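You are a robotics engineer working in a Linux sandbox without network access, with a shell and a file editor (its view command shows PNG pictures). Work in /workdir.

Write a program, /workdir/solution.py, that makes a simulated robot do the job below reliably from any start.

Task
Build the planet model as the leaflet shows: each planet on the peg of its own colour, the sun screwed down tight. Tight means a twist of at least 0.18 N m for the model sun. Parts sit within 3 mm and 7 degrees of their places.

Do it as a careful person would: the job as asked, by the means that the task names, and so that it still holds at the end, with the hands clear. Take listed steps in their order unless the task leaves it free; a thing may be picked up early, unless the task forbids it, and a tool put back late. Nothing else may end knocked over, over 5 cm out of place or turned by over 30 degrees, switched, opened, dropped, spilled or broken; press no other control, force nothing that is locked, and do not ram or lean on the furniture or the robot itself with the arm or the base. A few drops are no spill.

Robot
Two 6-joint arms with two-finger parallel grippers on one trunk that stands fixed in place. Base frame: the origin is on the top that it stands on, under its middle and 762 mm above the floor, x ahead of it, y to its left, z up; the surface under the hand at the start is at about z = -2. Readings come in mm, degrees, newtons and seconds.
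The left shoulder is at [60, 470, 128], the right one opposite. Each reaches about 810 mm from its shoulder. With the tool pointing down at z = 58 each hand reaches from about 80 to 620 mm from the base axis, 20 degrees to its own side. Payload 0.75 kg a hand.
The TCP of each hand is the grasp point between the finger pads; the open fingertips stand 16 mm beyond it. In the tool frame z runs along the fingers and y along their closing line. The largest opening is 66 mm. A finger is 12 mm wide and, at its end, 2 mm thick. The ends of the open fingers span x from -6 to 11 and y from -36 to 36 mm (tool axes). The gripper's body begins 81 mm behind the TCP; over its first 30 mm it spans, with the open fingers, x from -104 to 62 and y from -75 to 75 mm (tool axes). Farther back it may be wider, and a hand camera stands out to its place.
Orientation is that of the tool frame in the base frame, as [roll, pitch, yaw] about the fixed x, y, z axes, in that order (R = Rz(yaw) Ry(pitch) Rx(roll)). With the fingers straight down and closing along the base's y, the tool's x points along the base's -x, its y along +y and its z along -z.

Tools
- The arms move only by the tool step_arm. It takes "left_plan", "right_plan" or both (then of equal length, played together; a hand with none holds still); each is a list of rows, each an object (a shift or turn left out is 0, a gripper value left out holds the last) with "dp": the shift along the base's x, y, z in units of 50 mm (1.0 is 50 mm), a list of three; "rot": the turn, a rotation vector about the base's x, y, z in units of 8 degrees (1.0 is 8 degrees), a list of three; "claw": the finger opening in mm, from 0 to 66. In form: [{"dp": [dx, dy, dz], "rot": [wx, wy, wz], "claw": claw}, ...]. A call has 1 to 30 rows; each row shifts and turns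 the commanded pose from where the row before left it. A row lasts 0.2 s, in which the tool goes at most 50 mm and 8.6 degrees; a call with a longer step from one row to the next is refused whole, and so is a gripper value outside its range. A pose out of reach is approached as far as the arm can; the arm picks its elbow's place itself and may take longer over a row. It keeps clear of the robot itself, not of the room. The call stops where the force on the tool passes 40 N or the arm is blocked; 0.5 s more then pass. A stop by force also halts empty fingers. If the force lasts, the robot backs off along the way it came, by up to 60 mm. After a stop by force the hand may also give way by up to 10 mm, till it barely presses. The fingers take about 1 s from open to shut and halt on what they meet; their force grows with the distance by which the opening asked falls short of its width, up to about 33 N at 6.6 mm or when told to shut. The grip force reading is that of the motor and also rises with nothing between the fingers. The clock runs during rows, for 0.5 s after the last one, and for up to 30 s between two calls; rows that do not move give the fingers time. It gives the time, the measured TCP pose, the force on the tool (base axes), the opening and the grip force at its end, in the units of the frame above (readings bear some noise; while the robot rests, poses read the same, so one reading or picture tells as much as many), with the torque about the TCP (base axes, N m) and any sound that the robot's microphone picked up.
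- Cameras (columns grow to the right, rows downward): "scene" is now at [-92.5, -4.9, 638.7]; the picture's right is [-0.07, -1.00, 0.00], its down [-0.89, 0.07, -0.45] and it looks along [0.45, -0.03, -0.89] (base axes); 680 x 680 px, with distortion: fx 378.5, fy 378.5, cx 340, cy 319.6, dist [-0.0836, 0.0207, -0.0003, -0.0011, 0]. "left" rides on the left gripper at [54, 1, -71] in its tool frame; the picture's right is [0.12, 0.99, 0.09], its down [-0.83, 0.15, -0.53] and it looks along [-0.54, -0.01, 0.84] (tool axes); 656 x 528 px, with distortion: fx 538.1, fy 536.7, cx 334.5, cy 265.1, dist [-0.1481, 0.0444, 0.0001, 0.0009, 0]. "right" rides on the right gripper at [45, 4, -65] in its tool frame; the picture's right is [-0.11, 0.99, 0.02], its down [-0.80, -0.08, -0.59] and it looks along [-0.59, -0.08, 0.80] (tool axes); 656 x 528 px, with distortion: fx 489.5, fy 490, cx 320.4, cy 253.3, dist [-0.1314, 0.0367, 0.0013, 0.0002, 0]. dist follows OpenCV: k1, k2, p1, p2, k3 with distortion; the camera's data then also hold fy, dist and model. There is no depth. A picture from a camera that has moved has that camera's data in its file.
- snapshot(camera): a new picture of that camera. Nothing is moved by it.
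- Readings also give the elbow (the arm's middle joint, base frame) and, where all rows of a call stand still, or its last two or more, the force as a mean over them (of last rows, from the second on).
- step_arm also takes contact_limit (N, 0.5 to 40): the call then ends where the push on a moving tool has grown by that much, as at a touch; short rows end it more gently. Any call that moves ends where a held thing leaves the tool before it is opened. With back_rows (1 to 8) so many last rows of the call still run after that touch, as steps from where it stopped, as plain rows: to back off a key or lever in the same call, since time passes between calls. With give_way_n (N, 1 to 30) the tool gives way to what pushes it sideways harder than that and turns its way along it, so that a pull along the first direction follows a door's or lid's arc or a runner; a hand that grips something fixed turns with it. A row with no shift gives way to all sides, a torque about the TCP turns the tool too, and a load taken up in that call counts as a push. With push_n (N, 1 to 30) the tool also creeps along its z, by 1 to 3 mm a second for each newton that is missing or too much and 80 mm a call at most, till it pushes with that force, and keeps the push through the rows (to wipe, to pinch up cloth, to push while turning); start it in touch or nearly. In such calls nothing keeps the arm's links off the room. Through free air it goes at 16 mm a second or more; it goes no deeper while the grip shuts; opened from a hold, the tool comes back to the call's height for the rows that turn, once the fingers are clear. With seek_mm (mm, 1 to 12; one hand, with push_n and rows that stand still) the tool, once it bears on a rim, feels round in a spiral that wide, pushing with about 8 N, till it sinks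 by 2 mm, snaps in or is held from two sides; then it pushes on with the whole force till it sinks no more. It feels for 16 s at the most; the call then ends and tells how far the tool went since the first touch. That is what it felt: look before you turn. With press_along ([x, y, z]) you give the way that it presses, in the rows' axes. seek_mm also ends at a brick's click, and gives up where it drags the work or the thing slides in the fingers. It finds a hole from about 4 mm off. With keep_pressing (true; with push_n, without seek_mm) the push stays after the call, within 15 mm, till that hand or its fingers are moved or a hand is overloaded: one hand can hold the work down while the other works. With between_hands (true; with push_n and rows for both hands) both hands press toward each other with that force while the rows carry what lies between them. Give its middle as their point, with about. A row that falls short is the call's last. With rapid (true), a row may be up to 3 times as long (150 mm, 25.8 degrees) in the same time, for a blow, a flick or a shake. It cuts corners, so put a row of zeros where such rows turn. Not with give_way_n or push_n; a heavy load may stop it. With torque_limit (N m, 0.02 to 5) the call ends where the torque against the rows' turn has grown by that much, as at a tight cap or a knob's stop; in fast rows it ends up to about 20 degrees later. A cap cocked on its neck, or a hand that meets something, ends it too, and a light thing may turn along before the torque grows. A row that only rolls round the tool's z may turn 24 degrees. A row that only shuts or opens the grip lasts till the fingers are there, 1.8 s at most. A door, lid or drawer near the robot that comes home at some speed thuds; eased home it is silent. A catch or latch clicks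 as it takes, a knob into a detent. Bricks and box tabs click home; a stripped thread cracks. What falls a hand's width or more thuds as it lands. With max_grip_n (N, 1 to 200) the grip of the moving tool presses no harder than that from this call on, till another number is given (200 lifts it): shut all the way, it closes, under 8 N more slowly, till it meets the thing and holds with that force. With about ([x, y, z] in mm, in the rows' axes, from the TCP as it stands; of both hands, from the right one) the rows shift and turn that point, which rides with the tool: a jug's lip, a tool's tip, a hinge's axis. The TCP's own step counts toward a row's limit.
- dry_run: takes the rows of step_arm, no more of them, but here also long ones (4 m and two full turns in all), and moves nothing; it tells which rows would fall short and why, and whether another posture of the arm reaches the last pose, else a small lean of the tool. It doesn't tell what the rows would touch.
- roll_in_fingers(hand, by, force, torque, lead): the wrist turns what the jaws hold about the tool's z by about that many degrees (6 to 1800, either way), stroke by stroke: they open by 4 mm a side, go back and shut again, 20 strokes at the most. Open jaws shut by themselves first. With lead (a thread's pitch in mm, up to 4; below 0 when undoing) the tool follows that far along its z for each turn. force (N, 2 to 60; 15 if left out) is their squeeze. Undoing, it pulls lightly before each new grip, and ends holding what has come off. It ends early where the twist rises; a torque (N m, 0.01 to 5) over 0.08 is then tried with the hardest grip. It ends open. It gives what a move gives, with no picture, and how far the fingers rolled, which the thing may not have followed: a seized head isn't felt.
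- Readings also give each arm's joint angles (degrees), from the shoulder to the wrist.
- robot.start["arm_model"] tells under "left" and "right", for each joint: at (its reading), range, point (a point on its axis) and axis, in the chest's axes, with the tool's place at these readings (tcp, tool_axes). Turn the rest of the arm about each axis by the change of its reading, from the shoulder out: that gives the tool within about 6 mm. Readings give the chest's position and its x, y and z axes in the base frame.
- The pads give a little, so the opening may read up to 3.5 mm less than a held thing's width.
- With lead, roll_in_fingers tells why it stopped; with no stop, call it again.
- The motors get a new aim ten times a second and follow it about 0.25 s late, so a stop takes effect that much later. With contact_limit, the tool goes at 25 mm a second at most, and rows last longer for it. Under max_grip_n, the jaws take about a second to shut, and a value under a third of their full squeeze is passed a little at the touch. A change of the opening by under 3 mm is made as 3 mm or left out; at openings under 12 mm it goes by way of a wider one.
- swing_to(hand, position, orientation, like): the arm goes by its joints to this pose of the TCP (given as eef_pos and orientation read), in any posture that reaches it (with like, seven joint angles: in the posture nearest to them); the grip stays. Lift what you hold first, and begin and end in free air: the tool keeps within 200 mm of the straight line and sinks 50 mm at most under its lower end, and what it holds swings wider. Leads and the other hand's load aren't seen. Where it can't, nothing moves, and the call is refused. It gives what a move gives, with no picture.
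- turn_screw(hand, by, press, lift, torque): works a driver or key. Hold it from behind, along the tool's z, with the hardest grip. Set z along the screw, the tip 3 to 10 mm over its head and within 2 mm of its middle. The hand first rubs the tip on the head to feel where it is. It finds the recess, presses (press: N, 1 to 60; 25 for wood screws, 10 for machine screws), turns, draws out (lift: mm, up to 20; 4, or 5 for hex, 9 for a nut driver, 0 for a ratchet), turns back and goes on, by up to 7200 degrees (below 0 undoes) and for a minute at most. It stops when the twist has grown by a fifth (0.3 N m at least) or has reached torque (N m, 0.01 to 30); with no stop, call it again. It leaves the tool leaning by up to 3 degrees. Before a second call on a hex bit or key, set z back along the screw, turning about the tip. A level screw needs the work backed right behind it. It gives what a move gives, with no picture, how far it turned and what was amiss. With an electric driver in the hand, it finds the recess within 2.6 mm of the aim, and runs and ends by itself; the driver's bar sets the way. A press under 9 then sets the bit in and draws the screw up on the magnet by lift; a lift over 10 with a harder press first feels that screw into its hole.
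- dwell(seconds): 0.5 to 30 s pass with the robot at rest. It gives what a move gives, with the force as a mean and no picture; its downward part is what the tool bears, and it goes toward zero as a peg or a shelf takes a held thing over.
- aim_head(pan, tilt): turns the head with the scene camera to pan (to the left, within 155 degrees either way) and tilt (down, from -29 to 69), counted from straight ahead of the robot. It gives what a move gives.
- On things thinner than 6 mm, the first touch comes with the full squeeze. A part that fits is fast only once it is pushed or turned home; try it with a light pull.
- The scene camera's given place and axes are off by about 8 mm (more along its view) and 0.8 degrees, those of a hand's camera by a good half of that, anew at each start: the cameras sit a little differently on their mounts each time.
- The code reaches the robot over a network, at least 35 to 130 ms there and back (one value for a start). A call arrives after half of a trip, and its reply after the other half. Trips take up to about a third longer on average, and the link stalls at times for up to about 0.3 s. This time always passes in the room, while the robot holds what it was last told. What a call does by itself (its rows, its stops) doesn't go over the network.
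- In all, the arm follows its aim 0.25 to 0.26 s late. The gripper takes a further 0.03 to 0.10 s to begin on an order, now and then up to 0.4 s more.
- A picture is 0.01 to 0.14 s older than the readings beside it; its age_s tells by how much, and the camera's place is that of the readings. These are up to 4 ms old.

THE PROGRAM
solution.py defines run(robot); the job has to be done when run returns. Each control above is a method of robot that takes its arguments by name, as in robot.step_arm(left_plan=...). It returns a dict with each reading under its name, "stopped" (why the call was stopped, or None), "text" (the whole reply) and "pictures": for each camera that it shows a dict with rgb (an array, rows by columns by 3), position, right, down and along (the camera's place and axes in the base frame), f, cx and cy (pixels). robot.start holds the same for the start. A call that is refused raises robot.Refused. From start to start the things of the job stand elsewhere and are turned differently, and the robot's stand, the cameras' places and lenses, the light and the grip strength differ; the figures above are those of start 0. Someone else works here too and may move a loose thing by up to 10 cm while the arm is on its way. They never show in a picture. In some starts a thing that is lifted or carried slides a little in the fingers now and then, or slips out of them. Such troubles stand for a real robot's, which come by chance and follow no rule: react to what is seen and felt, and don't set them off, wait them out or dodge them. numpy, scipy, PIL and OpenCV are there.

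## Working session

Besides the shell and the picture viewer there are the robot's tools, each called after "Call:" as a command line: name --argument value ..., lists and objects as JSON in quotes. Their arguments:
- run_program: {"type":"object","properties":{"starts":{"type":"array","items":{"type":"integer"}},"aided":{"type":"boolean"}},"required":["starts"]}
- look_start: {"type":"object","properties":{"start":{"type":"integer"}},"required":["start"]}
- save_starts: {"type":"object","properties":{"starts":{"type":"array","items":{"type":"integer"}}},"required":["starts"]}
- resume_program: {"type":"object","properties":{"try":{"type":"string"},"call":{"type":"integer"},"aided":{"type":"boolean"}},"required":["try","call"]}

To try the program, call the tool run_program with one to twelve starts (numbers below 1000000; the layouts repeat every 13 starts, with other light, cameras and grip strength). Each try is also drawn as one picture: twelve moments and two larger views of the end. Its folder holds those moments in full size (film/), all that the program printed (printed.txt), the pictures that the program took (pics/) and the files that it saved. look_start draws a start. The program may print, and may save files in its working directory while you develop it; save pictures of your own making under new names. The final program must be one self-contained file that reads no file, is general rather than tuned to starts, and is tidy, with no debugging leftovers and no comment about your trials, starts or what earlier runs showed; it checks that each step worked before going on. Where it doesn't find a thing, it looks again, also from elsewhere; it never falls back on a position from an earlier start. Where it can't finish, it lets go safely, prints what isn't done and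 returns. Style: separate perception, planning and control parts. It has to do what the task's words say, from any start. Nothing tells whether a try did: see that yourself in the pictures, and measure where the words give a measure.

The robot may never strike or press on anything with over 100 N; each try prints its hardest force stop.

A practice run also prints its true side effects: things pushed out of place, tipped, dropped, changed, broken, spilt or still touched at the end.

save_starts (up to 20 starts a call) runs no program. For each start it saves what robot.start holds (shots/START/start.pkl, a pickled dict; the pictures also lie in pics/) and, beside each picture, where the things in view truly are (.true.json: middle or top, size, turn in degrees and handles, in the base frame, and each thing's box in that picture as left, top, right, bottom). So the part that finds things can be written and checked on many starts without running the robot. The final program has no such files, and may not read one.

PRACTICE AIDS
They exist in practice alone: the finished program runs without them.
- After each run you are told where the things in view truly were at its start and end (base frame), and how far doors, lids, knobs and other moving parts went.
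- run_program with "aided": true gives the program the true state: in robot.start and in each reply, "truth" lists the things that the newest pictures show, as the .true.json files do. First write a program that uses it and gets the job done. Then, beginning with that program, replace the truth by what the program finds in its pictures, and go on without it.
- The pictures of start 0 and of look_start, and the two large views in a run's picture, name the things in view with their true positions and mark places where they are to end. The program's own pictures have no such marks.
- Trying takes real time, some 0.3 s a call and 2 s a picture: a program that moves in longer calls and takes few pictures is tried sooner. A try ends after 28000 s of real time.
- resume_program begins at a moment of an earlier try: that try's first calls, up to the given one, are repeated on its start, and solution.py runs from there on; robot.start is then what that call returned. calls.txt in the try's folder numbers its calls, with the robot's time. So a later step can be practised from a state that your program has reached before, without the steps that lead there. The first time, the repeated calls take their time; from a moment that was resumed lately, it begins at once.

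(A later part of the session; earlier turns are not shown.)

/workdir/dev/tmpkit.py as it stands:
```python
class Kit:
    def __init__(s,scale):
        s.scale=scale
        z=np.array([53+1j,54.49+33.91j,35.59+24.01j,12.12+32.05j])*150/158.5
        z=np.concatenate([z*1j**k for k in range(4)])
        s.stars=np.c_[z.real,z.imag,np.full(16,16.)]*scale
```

```bash
cd /workdir; cat dev/src/f_job.py
```

```text
class Crew:
    """The two hands; only one of them at a time leaves its own side of the bench."""

    def __init__(self, robot, bench):
        self.robot, self.bench = robot, bench
        self.hands = self.left, self.right = Hand(robot, 'left'), Hand(robot, 'right')
        self.out = list(self.hands)

    def park(self, but=None):
        for hand in [hand for hand in self.out if hand is not but]:
            tool = pose([280, 0.96 * hand.chain.shoulder[1], 230], tool_rot(0))
            hand.follow(route(hand, hand.joints_for(tool), self.bench))
            self.out.remove(hand)

    def go(self, hand, q, claw=None):
        self.park(but=hand)
        self.out = [hand]
        hand.follow(route(hand, q, self.bench), claw)

    def view_of(self, hand, target, heading=0, pitch=-12, roll=0, distance=320):
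        """A hand's picture of the target, or None if it can't get there."""
        tool = aimed_at(hand, target, heading, pitch, roll, distance)
        if tool is None:
            return None
        q = lifted_clear(hand, hand.joints_for(tool), self.bench.solids(), self.bench.table + 100, 25)
        self.go(hand, q, None if hand.part else 66)
        return hand.look()

    def overviews(self):
        """Pictures from the head, turned further and further round, with both hands out of the way."""
        self.park()
        yield View(self.robot.snapshot(camera='scene')['pictures']['scene'])
        for pan, tilt in ((0, 55), (-25, 60), (25, 60)):
            self.robot.aim_head(pan=pan, tilt=tilt)
            yield View(self.robot.snapshot(camera='scene')['pictures']['scene'])


class Scout:
    """Moves the cameras to find things."""

    # Heading, pitch, roll and distance of the views that calibrate a hand.
    STAR_VIEWS = ((0, 5, 0, 300), (-65, 0, 0, 240), (-30, -15, 0, 230), (0, 0, 20, 250),
                  (65, 0, 0, 240), (30, -15, 0, 230), (0, 0, -20, 250), (0, 20, 0, 300))

    def __init__(self, crew):
        self.crew, self.bench = crew, crew.bench

    def get_bearings(self):
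        """Finds the base and the trays roughly."""
        guesses = {'left': Tray(pose([320, 200, 0]), 242, 19), 'right': Tray(pose([320, -360, 0]), 234, 12)}
        for view in self.crew.overviews():
            trays = {side: spot_tray([view], guess, 140, 36, 21) for side, guess in guesses.items()}
            base = spot_base(view, self.bench.table)
            if base is not None and all(trays.values()):
                self.bench.base, self.bench.trays = pose(base, rot_z(-np.pi / 2)), trays
                return
        raise Trouble('the base and the two trays are not all in sight')

    def _glance_at_base(self):
        for view in self.crew.overviews():
            base = spot_base(view, self.bench.table)
            if base is not None:
                self.bench.base = pose(base, self.bench.base[:3, :3])
                return
        raise Trouble('the base is not in sight')

    def calibrate(self, hand, scale_spread):
        """Calibrates a hand on the base's stars and gives the views that it took."""
        bench, sightings, views, blind = self.bench, [], [], 0
        for manner in self.STAR_VIEWS * 4:
            view = self.crew.view_of(hand, bench.base[:3, 3] + 10 * UP, *manner)
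            found = view and locate_by_stars(view, bench.kit, bench.base, (50, 1))
            blind = 0 if found else blind + 1
            if not found:
                if blind % 3 == 0:
                    self._glance_at_base()
                continue
            if np.linalg.norm((found[0] - bench.base)[:2, 3]) > 30:
                sightings, views = [], []
            bench.base = levelled(found[0])
            sightings.append((hand.q, inverse(view.camera) @ found[0]))
            views.append(view)
            if len(sightings) < len(self.STAR_VIEWS):
                continue
            calibration, base, factor, misses = fit_calibration(hand.calibration, sightings, scale_spread)
            dbg('calib', hand.side, misses, show(base), factor * bench.kit.scale, np.degrees(calibration.values[:10]))
            if misses.max() < 1.1:
                hand.calibration, bench.base, bench.kit = calibration, base, Kit(factor * bench.kit.scale)
                for view, (q, _) in zip(views, sightings):
                    view.camera = calibration.camera(q)
                return views
            worst = 0 if misses.argmax() < 3 else misses.argmax()
            del sightings[worst], views[worst]
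        raise Trouble(f'the {hand.side} hand could not be calibrated')

    def measure_tray(self, side, views):
        guess = self.bench.trays[side]
        guess.place[2, 3] = self.bench.table
        self.bench.trays[side] = spot_tray(views, guess, 45, 4, 6) or guess
        dbg('tray', side, show(self.bench.trays[side].place), self.bench.trays[side].length, 'was', show(guess.place))

    def find_model(self, first):
        """Finds the model anew, with the given hand if it can."""
        other, = (hand for hand in self.crew.hands if hand is not first)
        for hand in (first, first, other):
            for heading in (0, 50, -50):
                view = self.crew.view_of(hand, self.bench.base[:3, 3], heading, -12, 0, 300)
                if view and self.bench.find_model(view, hand.load):
                    return
            self._glance_at_base()
        raise Trouble('the model cannot be made out')

    def _spot(self, view, kind, decoys=()):
        parts = [part for part in self.bench.kit.parts.values()
                 if part.kind == kind and part.name not in self.bench.mounted]
        found = SPOTTERS[kind](view, parts, self.bench.table, self.bench.solids() + list(decoys))
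        for name, fit in found.items():
            note('spot ' + name, view, self.bench.kit.parts[name].shape, fit, pose())
        return found

    def survey(self, hand, kinds):
        """Finds the parts of these kinds in the tray on a hand's side."""
        tray, views = self.bench.trays[hand.side].place, []
        away = tray[:3, 3] - hand.chain.shoulder
        heading = np.degrees(yaw_of(tray) - np.arctan2(away[1], away[0]))
        wanted = {part.name for part in self.bench.kit.parts.values() if part.kind in kinds}
        for offset in ((20, 30, 15), (20, -30, 15), (-40, 0, 15), (70, 0, 15)):
            view = self.crew.view_of(hand, carry(tray, offset), heading)
            if view is None:
                continue
            views.append(view)
            for kind in {self.bench.kit.parts[name].kind for name in wanted - self.bench.loose.keys()}:
                for name, fit in self._spot(view, kind).items():
                    self.bench.loose.setdefault(name, fit.pose)
            if len(views) > 1 and wanted <= self.bench.loose.keys():
                break
        self.measure_tray(hand.side, views)

    def search(self, part, near):
        """Looks for a part, first near a place and then further and further from it."""
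        near = np.array([min(near[0], 430), near[1], self.bench.table + 15])
        spots = sorted(grid((30, 430, 4), (-500, 340, 8), (near[2], near[2], 1)),
                       key=lambda spot: np.linalg.norm(spot - near))
        decoys = []
        for spot, heading in zip([near] * 3 + spots, itertools.cycle((0, 55, -55))):
            hand = self.crew.left if spot[1] > (80 if part.kind == 'globe' else -100) else self.crew.right
            view = self.crew.view_of(hand, spot, heading)
            found = self._spot(view, part.kind, decoys) if view else {}
            fit = found.pop(part.name, None)
            self.bench.loose.update({name: other.pose for name, other in found.items() if other.support > 0.55})
            if fit and part.kind == 'globe':
                decoys += placed(part.shape[:1], fit.pose)
                fit = self._examine(hand, part, fit.pose[:3, 3])
            if fit:
                self.bench.loose[part.name] = fit.pose
                return
        raise Trouble(f'the {part.name} is nowhere to be seen')

    def _examine(self, hand, part, centre):
        """The fit of a globe from near views, or None if there is no such globe."""
        sightings = []
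        for heading, pitch in ((-60, -5), (60, -5), (0, -25), (0, 15)):
            view = self.crew.view_of(hand, centre, heading, pitch, 0, 200)
            fit = view and self._spot(view, 'globe').get(part.name)
            if fit and np.linalg.norm(fit.pose[:3, 3] - centre) < 40:
                sightings.append((view, fit.pose[:3, 3]))
            if len(sightings) == 2:
                break
        if not sightings:
            return None
        fit = lie_of(part, sightings, self.bench.solids())
        note('lie ' + part.name, sightings[-1][0], part.shape, fit, pose(), tilt_of(fit.pose))
        return fit if fit.holds(0.5) else None

    def strays(self):
        """The mounted planets and ring that are not seen on their seats."""
        bench, hand = self.bench, self.crew.right
        self.find_model(hand)
        fits = {name: [] for name in bench.mounted if bench.kit.parts[name].carrier != 'base'}
        for heading in (-55, 55):
            view = self.crew.view_of(hand, bench.base[:3, 3] + 60 * UP, heading, -5, 0, 290)
            if view and bench.track_model(view, [], 10):
                for name in fits:
                    fits[name].append(bench.fit_on_seat(view, bench.kit.parts[name]))
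        return [name for name, seen in fits.items()
                if any(fit.count > 60 for fit in seen) and not any(fit.holds(0.4) for fit in seen)]


class Fitter:
    """Takes parts and puts them in their places."""

    # Where round the measured place one try after the other aims, in mm along and across the line of sight.
    AIMS = ((0, 0), (0, 0), (1.3, 0), (-1.3, 0), (0, 1.3), (0, -1.3))
    STROKE = 160.0          # how far the last joint turns to either side, in degrees
    TIGHT = 0.3             # N m; the leaflet asks for 0.18 at least

    def __init__(self, crew, scout):
        self.crew, self.scout, self.bench = crew, scout, crew.bench

    def _close_on(self, hand, part, grip):
        """Comes down to a grip from above and shuts the fingers on the part."""
        pads = np.array([3.0, 0, 10])
        target, slant = carry(grip, pads), hand.slant(hand.tool[:3, 3] - grip[:3, 3])
        hand.slide(shifted(grip, 10 * UP + 12 * slant))
        for above in (10 * UP + 4 * slant, 10 * UP, 2.5 * UP, 0):
            hand.bring(pads, target + above)
        self._shut(hand, part)

    @staticmethod
    def _shut(hand, part):
        hand.set_fingers(0)
        dbg('gripped', hand.opening, part.width)
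        if not part.width - 4.5 < hand.opening < part.width + 2:
            hand.set_fingers(opening_for(part))
            raise Trouble(f'the fingers did not get hold of the {part.name}')

    def _let_go(self, hand, pressing, rise):
        """Eases off, opens the fingers and rises clear of the part."""
        part = hand.part
        self.bench.loose[part.name] = hand.tool @ hand.held
        hand.nudge(max(pressing - 1, 0) * UP, free=False)
        hand.part = None
        hand.set_fingers(part.width + 9)
        hand.slide(raised(hand.tool, rise), 10)

    def move_base(self):
        """Sets the base down where both hands can work on it."""
        bench, hand, part = self.bench, self.crew.right, self.bench.kit.parts['base']
        site = building_site(self.crew.hands, bench)
        transfer = plan_transfer(hand, part, [Goal(site, True)], bench)
        dbg('site', show(site), transfer.cost)
        if transfer.hand is None:
            raise Trouble('the base is out of reach')
        held = inverse(transfer.grip) @ bench.base
        self.crew.go(hand, hand.joints_for(stand_off(hand, raised(transfer.grip, 35), 30)), 30)
        if not bench.track_model(hand.look(), [], 7):
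            raise Trouble('the base is not where it was')
        hand.slide(raised(bench.base @ inverse(held), 45))
        self._close_on(hand, part, bench.base @ inverse(held))
        hand.slide(raised(hand.tool, 20), 5, free=False)
        hand.slide(raised(transfer.release, 20), 12, free=False)
        hand.slide(transfer.release, 5, free=False)
        bench.base = site
        hand.set_fingers(30)
        hand.slide(raised(transfer.release, 60))
        self.scout.find_model(hand)
        miss = twist_between(site, bench.base)
        if np.linalg.norm(miss[:2]) > 12 or abs(miss[5]) > 0.2 or tilt_of(bench.base) > 2.5:
            raise Trouble('the base did not come to rest where it should')

    def _goals(self, hand, part):
        goals = [Goal(self.bench.seat_of(part), True)]
        return goals + resting_places(hand, part, self.bench) if part.kind == 'globe' else goals

    def take(self, part):
        """Picks up a loose part and gives the hand that holds it."""
        bench = self.bench
        transfer = min((plan_transfer(hand, part, self._goals(hand, part), bench) for hand in self.crew.hands),
                       key=lambda transfer: transfer.cost)
        if transfer.cost > 90:
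            raise Trouble(f'there is no way to get at the {part.name}')
        hand, held = transfer.hand, inverse(transfer.grip) @ bench.loose[part.name]
        dbg('plan', hand.side, round(transfer.cost, 1), transfer.goal.penalty, manner(transfer.grip), manner(transfer.release))
        for height, reach in ((85, 18), (30 + part.foot / 2, 5)):
            above = stand_off(hand, bench.loose[part.name] @ inverse(held), height)
            if reach > 10:
                self.crew.go(hand, hand.joints_for(above), opening_for(part))
            else:
                hand.slide(above)
            if not bench.track_loose(hand.look(), part, reach):
                raise Trouble(f'the {part.name} is not as it was')
        self._close_on(hand, part, bench.loose[part.name] @ inverse(held))
        at = bench.loose.pop(part.name)
        hand.part, hand.held = part, inverse(hand.tool) @ at
        off_seat = (inverse(bench.seat_of(part)) @ at)[:3, 3]
        threaded = np.linalg.norm(off_seat[:2]) < 6
        hand.slide(raised(hand.tool, max(30, threaded * (part.travel - off_seat[2] + 8))), 8, free=not threaded)
        self._check_grip(hand, hand.look())
        return hand

    @staticmethod
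    def _check_grip(hand, view):
        fit = fit_in_fingers(view, hand.part, hand.held)
        if not fit.holds(0.4):
            raise Trouble(f'the {hand.part.name} cannot be made out between the fingers')
        hand.held = inverse(hand.tool) @ fit.pose

    def deliver(self, hand):
        """Mounts what a hand holds, or sets it down for a better grip."""
        part = hand.part
        options = [(*release_for(hand, part, hand.held, goal, self.bench), goal) for goal in self._goals(hand, part)]
        cost, release, goal = min(options, key=lambda option: option[0])
        dbg('deliver', round(cost, 1), goal.penalty, manner(release))
        if not np.isfinite(cost):
            raise Trouble(f'the {part.name} cannot be brought to its place as it is held')
        if not goal.final:
            return self._set_down(hand, release)
        pressing = self._thread(hand, release)
        self._let_go(hand, pressing, part.travel + 10)
        hand.slide(stand_off(hand, hand.tool, 25))
        self._check_seat(hand, part)

    def lay_aside(self, hand):
        """Sets what a hand holds down on the free table."""
        options = [release_for(hand, hand.part, hand.held, goal, self.bench)
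                   for goal in resting_places(hand, hand.part, self.bench)]
        self._set_down(hand, min(options, key=lambda option: option[0])[1])

    def _set_down(self, hand, release):
        self.crew.go(hand, hand.joints_for(raised(release, 30)))
        hand.slide(raised(release, 14), 8)
        self._let_go(hand, hand.lower(20), 45)

    def _sight(self, hand, reach):
        """Measures the held part and its seat in one picture, and gives the seat."""
        view = hand.look()
        self._check_grip(hand, view)
        seat = self.bench.track_seat(view, hand.part, hand.load) if self.bench.track_model(view, hand.load, reach) else None
        if seat is None:
            raise Trouble(f'the seat of the {hand.part.name} is not where it was')
        return seat

    def _thread(self, hand, release):
        """Slides the held part onto its carrier as far as it goes, and gives how far the hand presses beyond."""
        part = hand.part
        sight = unit(release[:3, 0] * [1, 1, 0])

        def mouth():
            return carry(hand.held, -part.foot * UP)

        def hover():
            return carry(seat, (part.travel - part.foot) * UP) + along * sight + across * np.cross(UP, sight)

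        def height():
            return carry(inverse(seat) @ hand.tool, mouth())[2] + part.foot

        self.crew.go(hand, hand.joints_for(stand_off(hand, raised(release, part.travel), 30)))
        seat = self._sight(hand, 8)
        for along, across in self.AIMS:
            spin = 0 if part.kind == 'arm' else yaw_of(inverse(seat) @ release @ hand.held)
            slant = hand.slant(seat[:3, 3] - self.bench.base[:3, 3] + 10 * sight)
            hand.slide(shifted(seat @ pose(part.travel * UP, rot_z(spin)) @ inverse(hand.held), 14 * slant), 8)
            hand.bring(mouth(), hover() + 6 * slant)
            seat = self._sight(hand, 3)
            hand.bring(mouth(), hover() + 2.5 * slant)
            if np.linalg.norm(hand.bring(mouth(), hover())[:2]) > 0.7:
                hand.bring(mouth(), hover())
            pressing = hand.lower(height() - part.thread)
            dbg('lowered', carry(inverse(seat) @ hand.tool, mouth()) + part.foot * UP, pressing)
            if pressing and height() < part.travel - 5.5:
                for _ in range(2):
                    if height() > part.thread + 1.8:
                        ring = 2.2 * np.r_[0, round_about(6), 1, 0]
                        hand.nudge(*np.diff(np.c_[ring.real, ring.imag, 0 * ring.real], axis=0), free=False)
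                        pressing = hand.lower(height() - part.thread)
                        dbg('wiggled', carry(inverse(seat) @ hand.tool, mouth()) + part.foot * UP, pressing)
                return pressing
            hand.nudge((pressing + part.travel - height() + 8) * UP)
        raise Trouble(f'the {part.name} does not go on')

    def _check_seat(self, hand, part):
        """Books a part as mounted if it is seen to sit on its seat."""
        bench, view = self.bench, hand.look()
        if not bench.track_model(view, [], 6):
            raise Trouble('the model is not where it was')
        fit = bench.fit_on_seat(view, part)
        off_seat = inverse(bench.seat_of(part)) @ fit.pose
        dbg('RESULT', part.name, show(off_seat), truth(part.name), truth('base'))
        if not fit.holds(0.45) or np.linalg.norm(off_seat[:2, 3]) > 3 + part.thread:
            raise Trouble(f'the {part.name} did not stay on')
        bench.loose[part.name] = fit.pose
        if part.thread:
            self._screw(hand, part)
        elif off_seat[2, 3] > 2.4 or tilt_of(off_seat) > 6:
            return
        del bench.loose[part.name]
        bench.mounted[part.name] = part.seat @ pose(rot=rot_z(yaw_of(off_seat)))

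    def _screw(self, hand, part):
        """Screws the sun, which stands on its stud, down tight."""
        bench, name = self.bench, part.name
        middle = np.array([0.0, 0.0, -2.0])

        def grip():
            away = bench.loose[name][:3, 3] - hand.chain.shoulder
            rot = tool_rot(np.degrees(np.arctan2(away[1], away[0])) + self.STROKE)
            return pose(bench.loose[name][:3, 3] - rot @ middle, rot)

        def sight_ball():
            view, at = hand.look(), bench.loose[name]
            start = best_twist(view, part.shape[:1], at, level_shifts(view, at, 8))
            fit = fit_shape(view, part.shape[:1], start, trust(4, 1), first_reach=12.0)
            note('ball', view, part.shape[:1], fit, at, fit.pose[:3, 3] - bench.seat_of(part)[:3, 3], truth('sun'), truth('base'))
            if not fit.holds():
                raise Trouble('the sun has left its stud')
            bench.loose[name] = fit.pose

        self.crew.go(hand, hand.joints_for(raised(grip(), 45)), 66)
        sight_ball()
        self._close_on(hand, part, grip())
        for _ in range(12):
            hand.nudge(-3 * UP, free=False)
            dbg('before', hand.roll_angle, hand.twist, force(hand), show(hand.tool))
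            done = not hand.roll(self.STROKE - hand.roll_angle, torque_limit=0.12)
            dbg('after', hand.roll_angle, hand.twist, force(hand), show(hand.tool))
            if done:
                for _ in range(12):
                    hand.roll(3)
                    dbg('tighten', hand.roll_angle, hand.twist, force(hand), show(hand.tool))
                    if hand.twist > self.TIGHT:
                        break
            hand.set_fingers(66)
            dbg('opened', hand.roll_angle, hand.twist, force(hand), show(hand.tool))
            if done:
                sight_ball()
                hand.slide(raised(hand.tool, 55))
                self.scout.find_model(hand)
                return
            hand.roll(-self.STROKE - hand.roll_angle)
            sight_ball()
            hand.slide(grip())
            hand.bring(middle, bench.loose[name][:3, 3])
            self._shut(hand, part)
        raise Trouble('the sun does not come tight')


class Job:
    """Goes through the leaflet's steps and deals with what goes wrong."""

    TRIES = 6

    def __init__(self, robot):
        self.bench = Bench()
        self.crew = Crew(robot, self.bench)
        self.scout = Scout(self.crew)
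        self.fitter = Fitter(self.crew, self.scout)
        self.last_seen = {}

    def prepare(self):
        """Calibrates both hands into one frame, brings the base near and finds the parts."""
        bench, crew, scout = self.bench, self.crew, self.scout
        scout.get_bearings()
        views = scout.calibrate(crew.right, 0.03)
        bench.table = bench.base[2, 3]
        scout.measure_tray('left', views)
        for tries_left in reversed(range(4)):
            try:
                self.fitter.move_base()
                break
            except Trouble as trouble:
                if not tries_left:
                    raise
                self._recover(trouble)
        scout.survey(crew.right, ['globe'])
        scout.find_model(crew.right)
        by_right = levelled(bench.base)
        scout.calibrate(crew.left, 0.004)
        if np.linalg.norm((by_right - bench.base)[:3, 3]) > 20:
            by_left = bench.base
            scout.find_model(crew.right)
            by_right, bench.base = levelled(bench.base), by_left
        by_right[2, 3] = bench.table
        crew.left.calibration.frame, bench.base = by_right @ inverse(bench.base), by_right
        scout.survey(crew.left, ['arm', 'ring'])

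    def _holder(self):
        return next((hand for hand in self.crew.hands if hand.part), None)

    def _lose(self, name):
        """Forgets where a part is, so that it will be searched for."""
        self.last_seen[name] = self.bench.pose_of(name)[:3, 3]
        self.bench.loose.pop(name, None)
        self.bench.mounted.pop(name, None)

    def _recover(self, trouble):
        """Draws the working hand back, sees whether it still holds its part, and finds the model again."""
        print(f'Trying again: {trouble}.')
        dbg('TROUBLE', trouble)
        for hand in self.crew.out:
            if hand.part:
                hand.set_fingers(0)
                if hand.opening < hand.part.width / 2:
                    self.last_seen[hand.part.name], hand.part = hand.tool[:3, 3], None
            if not hand.part:
                hand.set_fingers(hand.opening + 8)
            rises = [raised(hand.tool, height) for height in np.linspace(self.bench.table + 180 - hand.tool[2, 3], 0, 6)]
            top = next((T for T in rises if hand.reaches(T) and T[2, 3] > hand.tool[2, 3]), None)
            if top is not None:
                hand.slide(top, free=False)
        self.scout.find_model(next(iter(self.crew.out), self.crew.right))

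    def mount(self, name):
        """Mounts one part; gives up after some tries and then leaves the hands empty."""
        bench, part = self.bench, self.bench.kit.parts[name]
        tray = bench.trays['right' if part.kind == 'globe' else 'left']
        for tries in range(self.TRIES):
            try:
                if self._holder() and tries % 3 == 0:
                    self.fitter.lay_aside(self._holder())
                if not self._holder() and name not in bench.loose:
                    self.scout.search(part, self.last_seen.get(name, tray.place[:3, 3]))
                self.fitter.deliver(self._holder() or self.fitter.take(part))
            except Trouble as trouble:
                if name in bench.loose:
                    self._lose(name)
                self._recover(trouble)
            if name in bench.mounted:
                return
        if self._holder():
            self.fitter.lay_aside(self._holder())

    def build(self):
        for _ in range(3):
            for name in self.to_do():
                if self.bench.kit.parts[name].carrier in ('base', *self.bench.mounted):
                    self.mount(name)
                if self.bench.kit.parts[name].carrier == 'base' and name not in self.bench.mounted:
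                    return
            strays = self.scout.strays()
            for name in reversed(list(self.bench.mounted)):
                if {name, self.bench.kit.parts[name].carrier} & set(strays):
                    self._lose(name)
            if not self.to_do():
                return

    def to_do(self):
        return [name for name in LEAFLET_ORDER if name not in self.bench.mounted]

    def finish(self):
        if self._holder():
            self.fitter.lay_aside(self._holder())
        self.crew.park()


def run(robot):
    job = Job(robot)
    try:
        job.prepare()
        job.build()
    except Trouble as trouble:
        print(f'Giving up: {trouble}.')
    try:
        job.finish()
    except Trouble as trouble:
        print(f'The hands are not clear: {trouble}.')
    print(f'Not done: {", ".join(job.to_do())}.' if job.to_do() else 'The planet model is built.')
```

```bash
cd /workdir; ls runs | tail -8; cat dev/d.sh dev/ld.py dev/fits.py dev/crop.py; for r in runs/01[1-4]*; do echo $r; ls $r; done
```

```text
011_start27
011_start32
012_start5
013_start5
014_start0
014_start11
014_start5
014_start7
#!/bin/bash
sed -e "s/  */ /g; s/\[ /[/g; s/ \]/]/g; s/\. / /g; s/\.\]/]/g; s/-0 /0 /g; s/-0\]/0]/g; s/, / /g" /workdir/runs/$1/dbg.txt
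import pickle,os,glob
_src=sorted(glob.glob('/workdir/dev/src/*.py'))
for _f in _src: exec(compile(open(_f).read(),_f,'exec'))
if 'Kit' not in globals(): exec(open('/workdir/dev/tmpkit.py').read())
np.set_printoptions(precision=2,suppress=True,linewidth=220)
class Run:
    def __init__(s,name):
        s.dir=f'/workdir/runs/{name}'; d=pickle.load(open(s.dir+'/log.pkl','rb')); s.log=d['log']; s.notes=d['notes']; s.start=d['start']
    def pic(s,i):
        p=dict(list(s.log[i-1]['reply']['pictures'].values())[0]); p['rgb']=cv2.imdecode(np.frombuffer(p['rgb'],np.uint8),1); return p
    def view(s,i):
        v=View(s.pic(i),*s.log[i-1].get('view',())); v.index=i; return v
    def snaps(s,cam=None): return [i+1 for i,l in enumerate(s.log) if l['call']=='snapshot' and cam in (None,l['args']['camera'])]
    def truth(s,i=None):
        T={t['name']:t for t in s.start.get('truth',[])}
        for l in s.log[:i]: T.update({t['name']:t for t in l['reply'].get('truth',[])})
        return T
def draw(v,bodies=(),crop=None,size=440,label=''):
    pts=[visible_outline(v,sh,T,[s for b in bodies if b[0] is not sh for s in placed(*b)])[1] for sh,T in bodies]
    if crop is None: c=np.array([328,264.]); h=328
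    elif crop=='auto':
        P=pts[0] if len(pts[0]) else np.array([[0,0],[656,528.]]); c=(P.min(0)+P.max(0))/2; h=(P.max(0)-P.min(0)).max()/2+15
    else: c=v.project(crop[0])[0]; h=crop[1]*v.matrix[0,0]/np.linalg.norm(crop[0]-v.eye)
    k=size/(2*h); M=np.array([[k,0,size/2-k*c[0]],[0,k,size/2-k*c[1]]])
    im=cv2.warpAffine(v.rgb,M,(size,size),flags=cv2.INTER_CUBIC if k>1 else cv2.INTER_LINEAR)
    for P,col in zip(pts,[(0,255,0),(255,0,0)]+[(0,255,255)]*30):
        for p in P@M[:,:2].T+M[:,2]: cv2.circle(im,tuple(np.round(p*16).astype(int)),10,col,-1,cv2.LINE_AA,4)
    im=np.ascontiguousarray(im[::-1,::-1]) if v.tool is not None else im
    cv2.putText(im,f'{getattr(v,"index","")} {label}',(3,14),0,0.45,(255,255,0),1,cv2.LINE_AA)
    return im
def sheet(ims,cols=3,out='/tmp/a.png'):
    ims=list(ims)
    while len(ims)%cols: ims.append(np.zeros_like(ims[0]))
    cv2.imwrite(out,np.vstack([np.hstack(ims[i:i+cols]) for i in range(0,len(ims),cols)])[...,::-1])
exec(open('/workdir/dev/ld.py').read())
import sys
r=Run(sys.argv[1]); ims=[]; size=520
for a in sys.argv[2:]:
    i=int(a.rstrip('cr')); v=r.view(i); pts=[f[2] for f in r.notes['fits'] if f[0]==i and not a.endswith('r')]
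    c=np.array([328,264.]); h=328
    if 'c' in a and pts: P=pts[0]; c=(P.min(0)+P.max(0))/2; h=(P.max(0)-P.min(0)).max()/2+60
    k=size/(2*h); M=np.array([[k,0,size/2-k*c[0]],[0,k,size*0.41-k*c[1]]]); im=cv2.warpAffine(v.rgb,M,(size,int(size*0.82)))
    for P,col in zip(pts,[(0,255,0),(0,255,255),(255,0,0)]*30):
        for p in P@M[:,:2].T+M[:,2]: cv2.circle(im,tuple(np.round(p*16).astype(int)),7,col,-1,cv2.LINE_AA,4)
    im=np.ascontiguousarray(im[::-1,::-1]) if v.tool is not None else im
    cv2.putText(im,a,(3,14),0,0.45,(255,255,0),1,cv2.LINE_AA); ims.append(im)
sheet(ims,min(3,len(ims)))
exec(open('/workdir/dev/ld.py').read())
import sys
# usage: crop.py RUN:idx[:what] ...   crops round the first logged fit
ims=[]; runs={}; size=380
for a in sys.argv[1:]:
    n,i,*w=a.split(':'); r=runs.setdefault(n,None) or Run(n); runs[n]=r; i=int(i); v=r.view(i)
    pts=[f[2] for f in r.notes['fits'] if f[0]==i and (not w or f[1].startswith(w[0]))]
    P=pts[0]; c=(P.min(0)+P.max(0))/2; h=(P.max(0)-P.min(0)).max()/2+25
    k=size/(2*h); M=np.array([[k,0,size/2-k*c[0]],[0,k,size/2-k*c[1]]]); im=cv2.warpAffine(v.rgb,M,(size,size),flags=cv2.INTER_CUBIC)
    for p in P@M[:,:2].T+M[:,2]: cv2.circle(im,tuple(np.round(p*16).astype(int)),9,(0,255,0),-1,cv2.LINE_AA,4)
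    im=np.ascontiguousarray(im[::-1,::-1]); cv2.putText(im,a[4:],(3,14),0,0.45,(255,255,0),1,cv2.LINE_AA); ims.append(im)
sheet(ims,min(4,len(ims)))
runs/011_start16
calls.txt
dbg.txt
film
film.png
log.pkl
pics
printed.txt
solution.py
runs/011_start20
calls.txt
dbg.txt
film
film.png
log.pkl
pics
printed.txt
solution.py
runs/011_start27
calls.txt
dbg.txt
film
film.png
log.pkl
pics
printed.txt
solution.py
runs/011_start32
calls.txt
dbg.txt
film
film.png
log.pkl
pics
printed.txt
solution.py
runs/012_start5
calls.txt
dbg.txt
film
film.png
log.pkl
pics
printed.txt
solution.py
runs/013_start5
calls.txt
dbg.txt
film
film.png
log.pkl
pics
printed.txt
solution.py
runs/014_start0
calls.txt
dbg.txt
film
film.png
log.pkl
pics
printed.txt
solution.py
states.pkl
runs/014_start11
calls.txt
dbg.txt
film
film.png
log.pkl
pics
printed.txt
solution.py
states.pkl
runs/014_start5
calls.txt
dbg.txt
film
film.png
log.pkl
pics
printed.txt
solution.py
states.pkl
runs/014_start7
calls.txt
dbg.txt
film
film.png
log.pkl
pics
printed.txt
solution.py
states.pkl
```

```bash
cd /workdir; dev/d.sh 014_start5 | grep -n "=====" ; dev/d.sh 014_start5 | sed -n '/===== sun/,/===== venus/p' | cut -c1-190 | head -170
```

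```text
29:[62] ===== white t 115.8 real 123 cpu 27
66:[101] ===== orange t 191.6 real 234 cpu 53
98:[135] ===== pink t 244.6 real 303 cpu 61
173:[218] ===== purple t 363.9 real 454 cpu 74
206:[253] ===== sun t 409.4 real 523 cpu 77
340:[466] ===== mercury t 783.6 real 1024 cpu 98
382:[529] ===== venus t 1006.8 real 1271 cpu 191
427:[570] ===== earth t 1063.1 real 1343 cpu 196
455:[596] ===== mars t 1098.5 real 1387 cpu 201
501:[639] ===== jupiter t 1161.7 real 1469 cpu 206
[253] ===== sun t 409.4 real 523 cpu 77
[253] plan right 2.1 0.0 h45p28 h73p28
[256] fit loose sun [-0.4 0.2 1 0 0 0] 0.96 71
[256] stem 0.0 0 colour 0.72
[258] fit loose sun [-0.1 -0.2 0.2 0 0 0] 0.95 84
[258] stem 0.0 0 colour 0.86
[260] bring [-5.25 1.19 -4.26]
[261] bring [0.38 -0.1 -0.24]
[262] bring [-0.44 -0.02 -0.13]
[263] bring [0.47 -0.51 0.36]
[264] gripped 42.9 45.04
[266] fit held sun [-0.3 0.3 -0.4 -0.4 0.6 0] 0.94 84 1
[266] deliver 0.0 0.0 h73p29
[268] fit held sun [0 0 0 -2.5 0.6 0] 0.86 83 1
[268] fit model [0.5 0.4 0 -0.2 0.1 -0.1] 0.74 167 None
[270] bring [-4.34 -3.81 -5.8]
[271] fit held sun [0 0.1 0 -0.9 0.2 0] 0.87 83 1
[271] fit model [-0.5 -0.5 0.7 0 0.1 -0.1] 0.78 120 None
[272] bring [0.42 0.27 2.5]
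[273] bring [-0.53 0.23 0]
[274] lower 2.6 of 7.3 lag 5.4 [-0.5 -1.6 5.8]
[274] lowered [-1.96 -1.07 11.44] 5.39
[277] bring [-3.06 -3.66 -9.65]
[278] fit held sun [0 0 0 0.4 -0.1 0] 0.9 83 1
[278] fit model [-0.3 0.2 0.1 0 0 0] 0.84 91 None
[279] bring [-1.04 1.38 0.11]
[280] bring [0.19 -0.56 -2.58]
[281] lower 5.3 of 9.9 lag 2.7 [0.0 0.3 2.1]
[282] lower 5.6 of 9.9 lag 7.7 [-0.5 -0.9 8.9]
[282] lowered [-4.31 -2.32 11.07] 7.7
[285] bring [-3.58 -3.6 -10.09]
[286] fit held sun [0.1 0.1 0.2 -3.5 1.1 0] 0.94 80 1
[286] fit model [0.3 0 -0.3 0 -0.1 0] 0.85 91 None
[287] bring [-0.94 0.78 -3.38]
[288] bring [-0.15 -0.29 -0.09]
[289] lower 2.8 of 7.4 lag 5.2 [-0.2 -1.4 7.1]
[289] lowered [-1.37 -0.67 11.33] 5.22
[292] bring [-1.09 0.48 -6.2]
[293] fit held sun [0 -0.1 0.1 -0.3 0.1 0] 0.9 80 1
[293] fit model [-0.3 -0.3 0.1 0 0.1 0] 0.76 80 None
[294] bring [-1.6 -0.45 -3.68]
[295] bring [-0.39 0.45 0.03]
[296] lower 2.5 of 7.3 lag 5.5 [-0.9 -1.6 7.4]
[296] lowered [-3.93 -1.62 11.54] 5.5
[299] bring [-1.65 -3.16 -9.2]
[300] fit held sun [0 0.1 0.2 -2.6 0.8 0] 0.93 81 1
[300] fit model [0.6 0.4 -0.3 0 0 0] 0.81 42 None
[300] TROUBLE the seat of the sun is not where it was
[320] found model [216.9 -58.6 -6.4] yaw -136.7 tilt [-0.3 0.1] 7
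[320] deliver 1.0 0.0 h43p39
[323] fit held sun [-0.4 -0.5 0.8 1.6 1.3 0] 0.92 79 1
[323] fit model [0.4 0.6 -0.3 0 0.1 0] 0.86 28 None
[323] TROUBLE the seat of the sun is not where it was
[343] found model [216.8 -58.3 -6.1] yaw -136.7 tilt [-0.4 0.1] 7
[343] deliver 1.0 0.0 h43p39
[346] fit held sun [-0.1 -0.1 0.2 0.2 -0.2 0] 0.89 79 1
[346] fit model [0.1 0.2 -0.1 0.1 0.1 0] 0.85 20 None
[346] TROUBLE the seat of the sun is not where it was
[366] found model [216.9 -58.3 -6.1] yaw -136.7 tilt [-0.6 -0.1] 7
[370] lower 8.5 of 20 lag -0.5 [0.4 0.7 1.1]
[371] lower 16.1 of 20 lag 0.4 [-0.3 -0.8 4.1]
[372] lower 17.5 of 20 lag 6.7 [-1.6 -2.4 24.0]
[375] plan left 0.9 0.0 h-90p36 h-77p36
[378] fit loose sun [-0.4 0.4 1.8 0.3 0.4 0] 0.98 123
[378] stem 0.9 21 colour 0.92
[380] fit loose sun [-0.1 0.1 0.1 0.4 0.1 0] 0.97 132
[380] stem 1.0 30 colour 0.94
[382] bring [1 2.4 -3.79]
[383] bring [2.85 -0.64 4.35]
[384] bring [2.02 -0.3 -2.95]
[385] bring [-1.25 0.47 -2.41]
[386] gripped 43.3 45.04
[388] fit held sun [0.8 -0.4 0.1 0.1 0.2 0] 0.95 104 1
[388] deliver 0.1 0.0 h-78p36
[390] fit held sun [0 0 0 0 -0.1 0] 0.94 104 1
[390] fit model [-0.1 -0.5 -0.4 -0.2 0.5 0] 0.79 448 None
[392] bring [-3.61 1.18 -3.22]
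[393] fit held sun [0 0 0 0 0 0] 0.96 104 1
[393] fit model [-0.1 -0.1 0.1 0 0.1 0.1] 0.77 437 None
[394] bring [-0.27 -0.91 0.75]
[395] bring [0.34 0.62 -0.73]
[396] bring [0.31 0.78 -0.8]
[397] lower 7.6 of 8.1 lag 0.4 [-0.1 -0.4 0.0]
[398] lower 9.8 of 8.1 lag 3.3 [0.2 2.4 4.4]
[398] lowered [0.21 0.29 5.03] 3.28
[403] fit model [0.2 0.2 0.1 0 -0.1 0] 0.85 156 None
[403] fit on seat sun [-0.1 0.2 5.1 0.1 0.4 0] 0.89 103
[403] RESULT sun [-0.1 -0.2 5.1] yaw 0.0 tilt [-0.3 0.3] <sun [212 -57 96] y-145 t0> <base [212 -57 31] y-134 t0>
[405] fit ball [0.1 0 -0.3 0 0 0] 0.93 100 [0.09 0.22 4.89] <sun [212 -57 96] y-145 t0> <base [212 -57 31] y-134 t0>
[407] bring [3.04 0.24 3.78]
[408] bring [0.21 -0.19 -0.25]
[409] bring [-0.2 -0.28 -0.23]
[410] bring [-0.3 -0.45 -0.52]
[411] gripped 41.4 45.04
[412] before -159.7 0.02 [1.9 -4.6 2.1] [217 -58 104.1] yaw 82.3 tilt [0 -0.2]
[413] after 159.69 0.02 [-1.4 3.0 -8.0] [216.2 -56.6 103.6] yaw 3.8 tilt [-0.2 -0.4]
[414] opened 159.76 -0.02 [0.7 -0.5 0.3] [216.6 -57.9 106.2] yaw 38.6 tilt [-0.1 -0.7]
[416] fit ball [-0.3 0.4 -1 0 0 0] 0.95 100 [-0.26 0.57 3.87] <sun [212 -57 95] y-105 t0> <base [212 -57 31] y-137 t0>
[418] bring [-0.95 -0.86 1.14]
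[419] gripped 40.7 45.04
[420] before -160.11 0.03 [-1.2 5.2 2.7] [216.5 -57.3 101.1] yaw 147.5 tilt [-0.1 0.3]
[421] after 159.49 0.04 [-1.1 2.9 5.9] [216.2 -57.6 100.1] yaw -45.6 tilt [-0.1 -0.1]
[422] opened 159.69 0.05 [-0.3 -0.9 1.1] [216.3 -58.2 100.3] yaw 54.2 tilt [0 -0.2]
[424] fit ball [0.2 0.1 -0.7 0 0 0] 0.92 100 [-0.1 0.63 3.14] <sun [212 -57 95] y-64 t0> <base [212 -57 31] y-137 t0>
[426] bring [0.64 0.42 -0.29]
[427] gripped 41.4 45.04
[428] before -159.93 -0.02 [1.0 -2.4 1.8] [216.3 -57.1 102] yaw 102.4 tilt [0 -0.4]
[429] after 159.67 -0.0 [-1.7 3.9 -2.3] [213.8 -55.6 104.1] yaw 51.4 tilt [0 -1]
[430] opened 159.7 0.02 [-1.5 2.1 -1.2] [213.4 -57.2 105.9] yaw 52.2 tilt [0 -1.4]
[432] fit ball [-1.7 -1.5 -0.6 0 0 0] 0.98 100 [-1.83 -0.86 2.52] <sun [210 -58 94] y-26 t0> <base [210 -58 31] y179 t0>
[434] bring [1.81 0.34 0.1]
[435] gripped 41.4 45.04
[436] before -159.93 0.01 [-0.5 2.5 4.4] [214.8 -59.2 101.1] yaw 118.6 tilt [0 0.2]
[437] after 159.57 0.02 [-1.3 0.7 -0.4] [215.9 -60.9 100.4] yaw -18.7 tilt [-0.1 -0.2]
[438] opened 159.97 0.03 [-0.4 1.9 0.3] [215.7 -60.2 98.5] yaw 143.8 tilt [-0.2 0.2]
[440] fit ball [1.3 -2.1 -0.9 0 0 0] 0.96 100 [-0.49 -2.97 1.62] <sun [211 -60 93] y16 t0> <base [211 -60 31] y177 t0>
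[442] bring [0.61 1.33 -0.05]
[443] gripped 41.0 45.04
[444] before -159.81 -0.0 [0.8 -3.2 -0.4] [215.7 -62.2 99.9] yaw 87.9 tilt [0 -0.5]
[445] after 159.49 0.04 [1.6 -8.9 1.2] [216.2 -63.3 99.4] yaw 80.1 tilt [0.3 -1.2]
[446] opened 159.58 -0.01 [0.6 -6.1 1.3] [215.8 -62.9 98.6] yaw 77.3 tilt [0.2 -1.1]
[448] fit ball [-1.1 -2 -0.9 0 0 0] 0.98 100 [-1.63 -4.94 0.76] <sun [210 -62 92] y56 t0> <base [210 -62 31] y174 t0>
[450] bring [0.65 0.46 -0.68]
[451] gripped 41.4 45.04
[452] before -160.21 -0.0 [2.7 -1.4 11.2] [214.7 -64.4 99.9] yaw 117.5 tilt [0.1 -0.4]
[453] ROBOT step_arm ['stopped in row 16 (left hand): the torque grew by the amount asked; the commanded pose is now the measured one']
[453] after 143.7 -0.22 [0.4 -2.5 1.8] [215.1 -66.1 99.1] yaw 22.5 tilt [-0.2 -1.2]
[454] tighten 143.66 0.12 [-0.7 -1.0 -2.1] [215.1 -66.1 99.1] yaw 21.9 tilt [-0.2 -1.2]
[455] tighten 146.7 0.16 [-0.9 1.7 -3.8] [215.9 -65.9 98.8] yaw 17.5 tilt [-0.2 -1.1]
[456] tighten 149.68 0.13 [-1.5 2.8 -4.2] [215.9 -65.7 98.8] yaw 8.2 tilt [-0.3 -1]
[457] tighten 151.18 0.41 [0.6 -3.2 6.3] [215.9 -65.7 98.8] yaw 5.9 tilt [-0.4 -1.1]
[458] opened 153.67 -0.03 [-0.4 -1.0 0.5] [215.2 -66.1 98.2] yaw 0.9 tilt [-0.5 -1.2]
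[459] fit ball [-0.2 -1.4 -0.6 0 0 0] 0.95 100 [-1.79 -6.33 0.15] <sun [210 -64 91] y105 t0> <base [210 -64 31] y171 t0>
[466] found model [215.2 -64.6 -6.2] yaw 169.0 tilt [0 -0.3] 8
[466] ===== mercury t 783.6 real 1024 cpu 98
[466] plan right 2.2 0.0 h-30p28 h-37p28
[469] fit loose mercury [1.5 -1.6 -3 0 0.1 0] 0.84 126
[469] stem 0.97 31 colour 0.92
[470] ROBOT step_arm ["right hand out of reach approached as far as the arm can: row 3 (row 3: the arm would meet the robot's body; short by 8.0 mm and 0.0 degrees)"]
[470] TROUBLE the right hand fell short of its goal
[474] found model [216.4 -64.9 -5.9] yaw 168.9 tilt [-3.6 -1.4] 5
[476] fit spot mercury [238.6 -475.3 11.5 0 0 0] 0.87 100
[478] fit spot mercury [236.6 -473.7 15.6 0 0 0] 0.88 100
[480] fit spot mercury [236.8 -474.6 14.4 0 0 0] 0.84 100
[480] fit lie mercury [236.6 -473.8 15.5 -0.6 -1.1 0] 0.87 128 1.25
[480] plan right 2.4 0.0 h-30p28 h-52p28
[481] TROUBLE the right hand fell short of its goal
[485] found model [216.3 -65.3 -5.6] yaw 168.8 tilt [-4.2 -1.3] 5
[487] fit spot mercury [239.5 -475.2 10.4 0 0 0] 0.89 100
[489] fit spot mercury [236.5 -474 15.9 0 0 0] 0.89 100
[491] fit spot mercury [236.7 -474.6 14.4 0 0 0] 0.82 100
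[491] fit lie mercury [236.5 -473.9 16 -0.7 -0.8 0] 0.92 128 1.05
[491] plan right 2.5 0.0 h-30p28 h-52p29
[492] TROUBLE the right hand fell short of its goal
[496] found model [216.2 -64.7 -5.8] yaw 168.9 tilt [-3.9 -1.5] 5
[498] fit spot mercury [239.7 -475.3 9.7 0 0 0] 0.85 100
[500] fit spot mercury [236.5 -473.8 15.6 0 0 0] 0.84 100
[502] fit spot mercury [236.7 -474.9 14.8 0 0 0] 0.81 100
[502] fit lie mercury [236.5 -473.9 15.4 -0.6 -0.9 0] 0.88 128 1.06
[502] plan right 2.5 0.0 h-30p28 h-52p28
[503] TROUBLE the right hand fell short of its goal
[507] found model [216.1 -64.7 -5.6] yaw 168.9 tilt [-4.2 -1.5] 5
[509] fit spot mercury [239 -475 11.1 0 0 0] 0.86 100
[511] fit spot mercury [236.4 -473.7 15.8 0 0 0] 0.88 100
[513] fit spot mercury [236.9 -474.8 14.5 0 0 0] 0.8 100
[513] fit lie mercury [236.4 -473.8 15.7 -0.8 -0.9 0] 0.89 128 1.19
[513] plan right 2.5 0.0 h-30p28 h-52p28
[514] TROUBLE the right hand fell short of its goal
[518] found model [216.2 -64.9 -6] yaw 169.0 tilt [-4.2 -1.6] 5
[520] fit spot mercury [239.1 -475.4 10.3 0 0 0] 0.88 100
```

View /workdir/runs/014_start5/film.png

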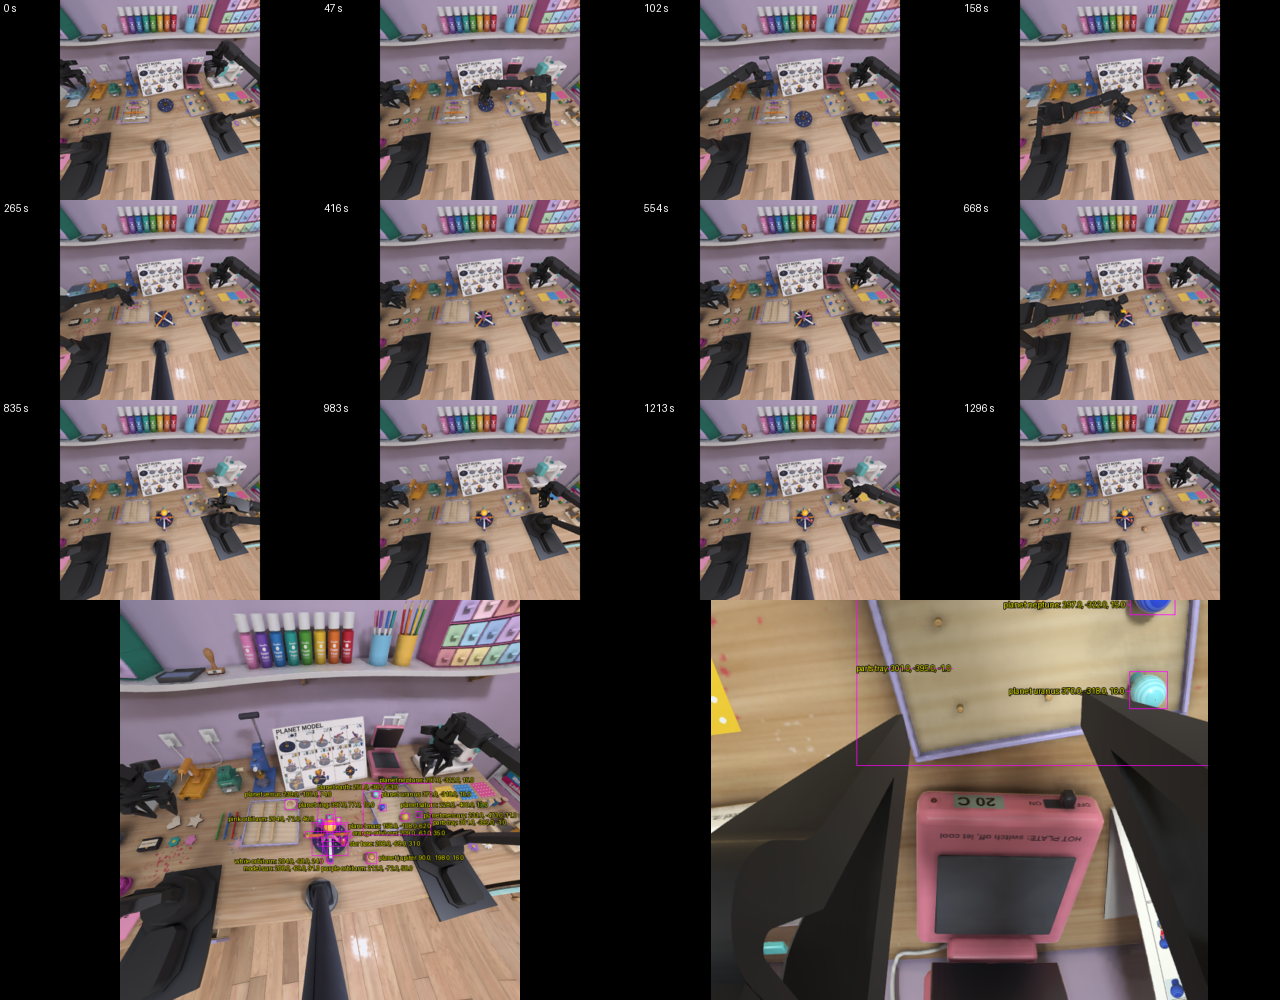

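```bash
cd /workdir; for s in 0 5 7 11; do echo "== $s"; dev/d.sh 014_start$s | grep -E "ROBOT|TROUBLE|=====" | cut -c1-200 | uniq -f1 | head -40; done
```

```text
== 0
[64] ===== white t 118.4 real 127 cpu 27
[104] ===== orange t 175.9 real 199 cpu 35
[151] ===== pink t 242.3 real 286 cpu 43
[181] ===== purple t 289.0 real 352 cpu 51
[209] ===== sun t 324.1 real 403 cpu 54
[269] TROUBLE the sun does not go on
[336] TROUBLE the sun did not stay on
[401] TROUBLE the model is not where it was
[490] TROUBLE the left hand fell short of its goal
[584] TROUBLE the sun is nowhere to be seen
== 5
[62] ===== white t 115.8 real 123 cpu 27
[101] ===== orange t 191.6 real 234 cpu 53
[135] ===== pink t 244.6 real 303 cpu 61
[146] ROBOT step_arm ['stopped in row 5 (left hand): the held thing left the tool; the commanded pose is now the measured one']
[146] TROUBLE stopped in row 5 (left hand): the held thing left the tool; the commanded pose is now the measured one
[218] ===== purple t 363.9 real 454 cpu 74
[253] ===== sun t 409.4 real 523 cpu 77
[300] TROUBLE the seat of the sun is not where it was
[453] ROBOT step_arm ['stopped in row 16 (left hand): the torque grew by the amount asked; the commanded pose is now the measured one']
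[466] ===== mercury t 783.6 real 1024 cpu 98
[470] ROBOT step_arm ["right hand out of reach approached as far as the arm can: row 3 (row 3: the arm would meet the robot's body; short by 8.0 mm and 0.0 degrees)"]
[470] TROUBLE the right hand fell short of its goal
[529] ===== venus t 1006.8 real 1271 cpu 191
[570] ===== earth t 1063.1 real 1343 cpu 196
[596] ===== mars t 1098.5 real 1387 cpu 201
[639] ===== jupiter t 1161.7 real 1469 cpu 206
[643] TROUBLE the jupiter is not as it was
[674] TROUBLE the seat of the jupiter is not where it was
== 7
[62] ===== white t 114.8 real 122 cpu 28
[98] ===== orange t 164.5 real 181 cpu 29
[133] ===== pink t 220.3 real 257 cpu 37
[162] ===== purple t 268.2 real 316 cpu 45
[191] ===== sun t 304.8 real 361 cpu 48
[249] TROUBLE the sun does not go on
[352] ROBOT step_arm ['stopped in row 3 (right hand): the torque grew by the amount asked; the commanded pose is now the measured one']
[364] ===== mercury t 578.2 real 775 cpu 60
[411] TROUBLE the seat of the mercury is not where it was
[502] ROBOT step_arm ['stops so far: 1 the hardest at 51 N' 'stopped in row 4 (right hand): the force on the tool passed its limit at 51 N (the readings are from after the stop); the commanded pose is
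== 11
[64] ===== white t 125.3 real 153 cpu 53
[105] ===== orange t 200.6 real 243 cpu 64
[145] ===== pink t 278.6 real 356 cpu 91
[177] ===== purple t 324.8 real 422 cpu 94
[189] TROUBLE the purple cannot be brought to its place as it is held
```

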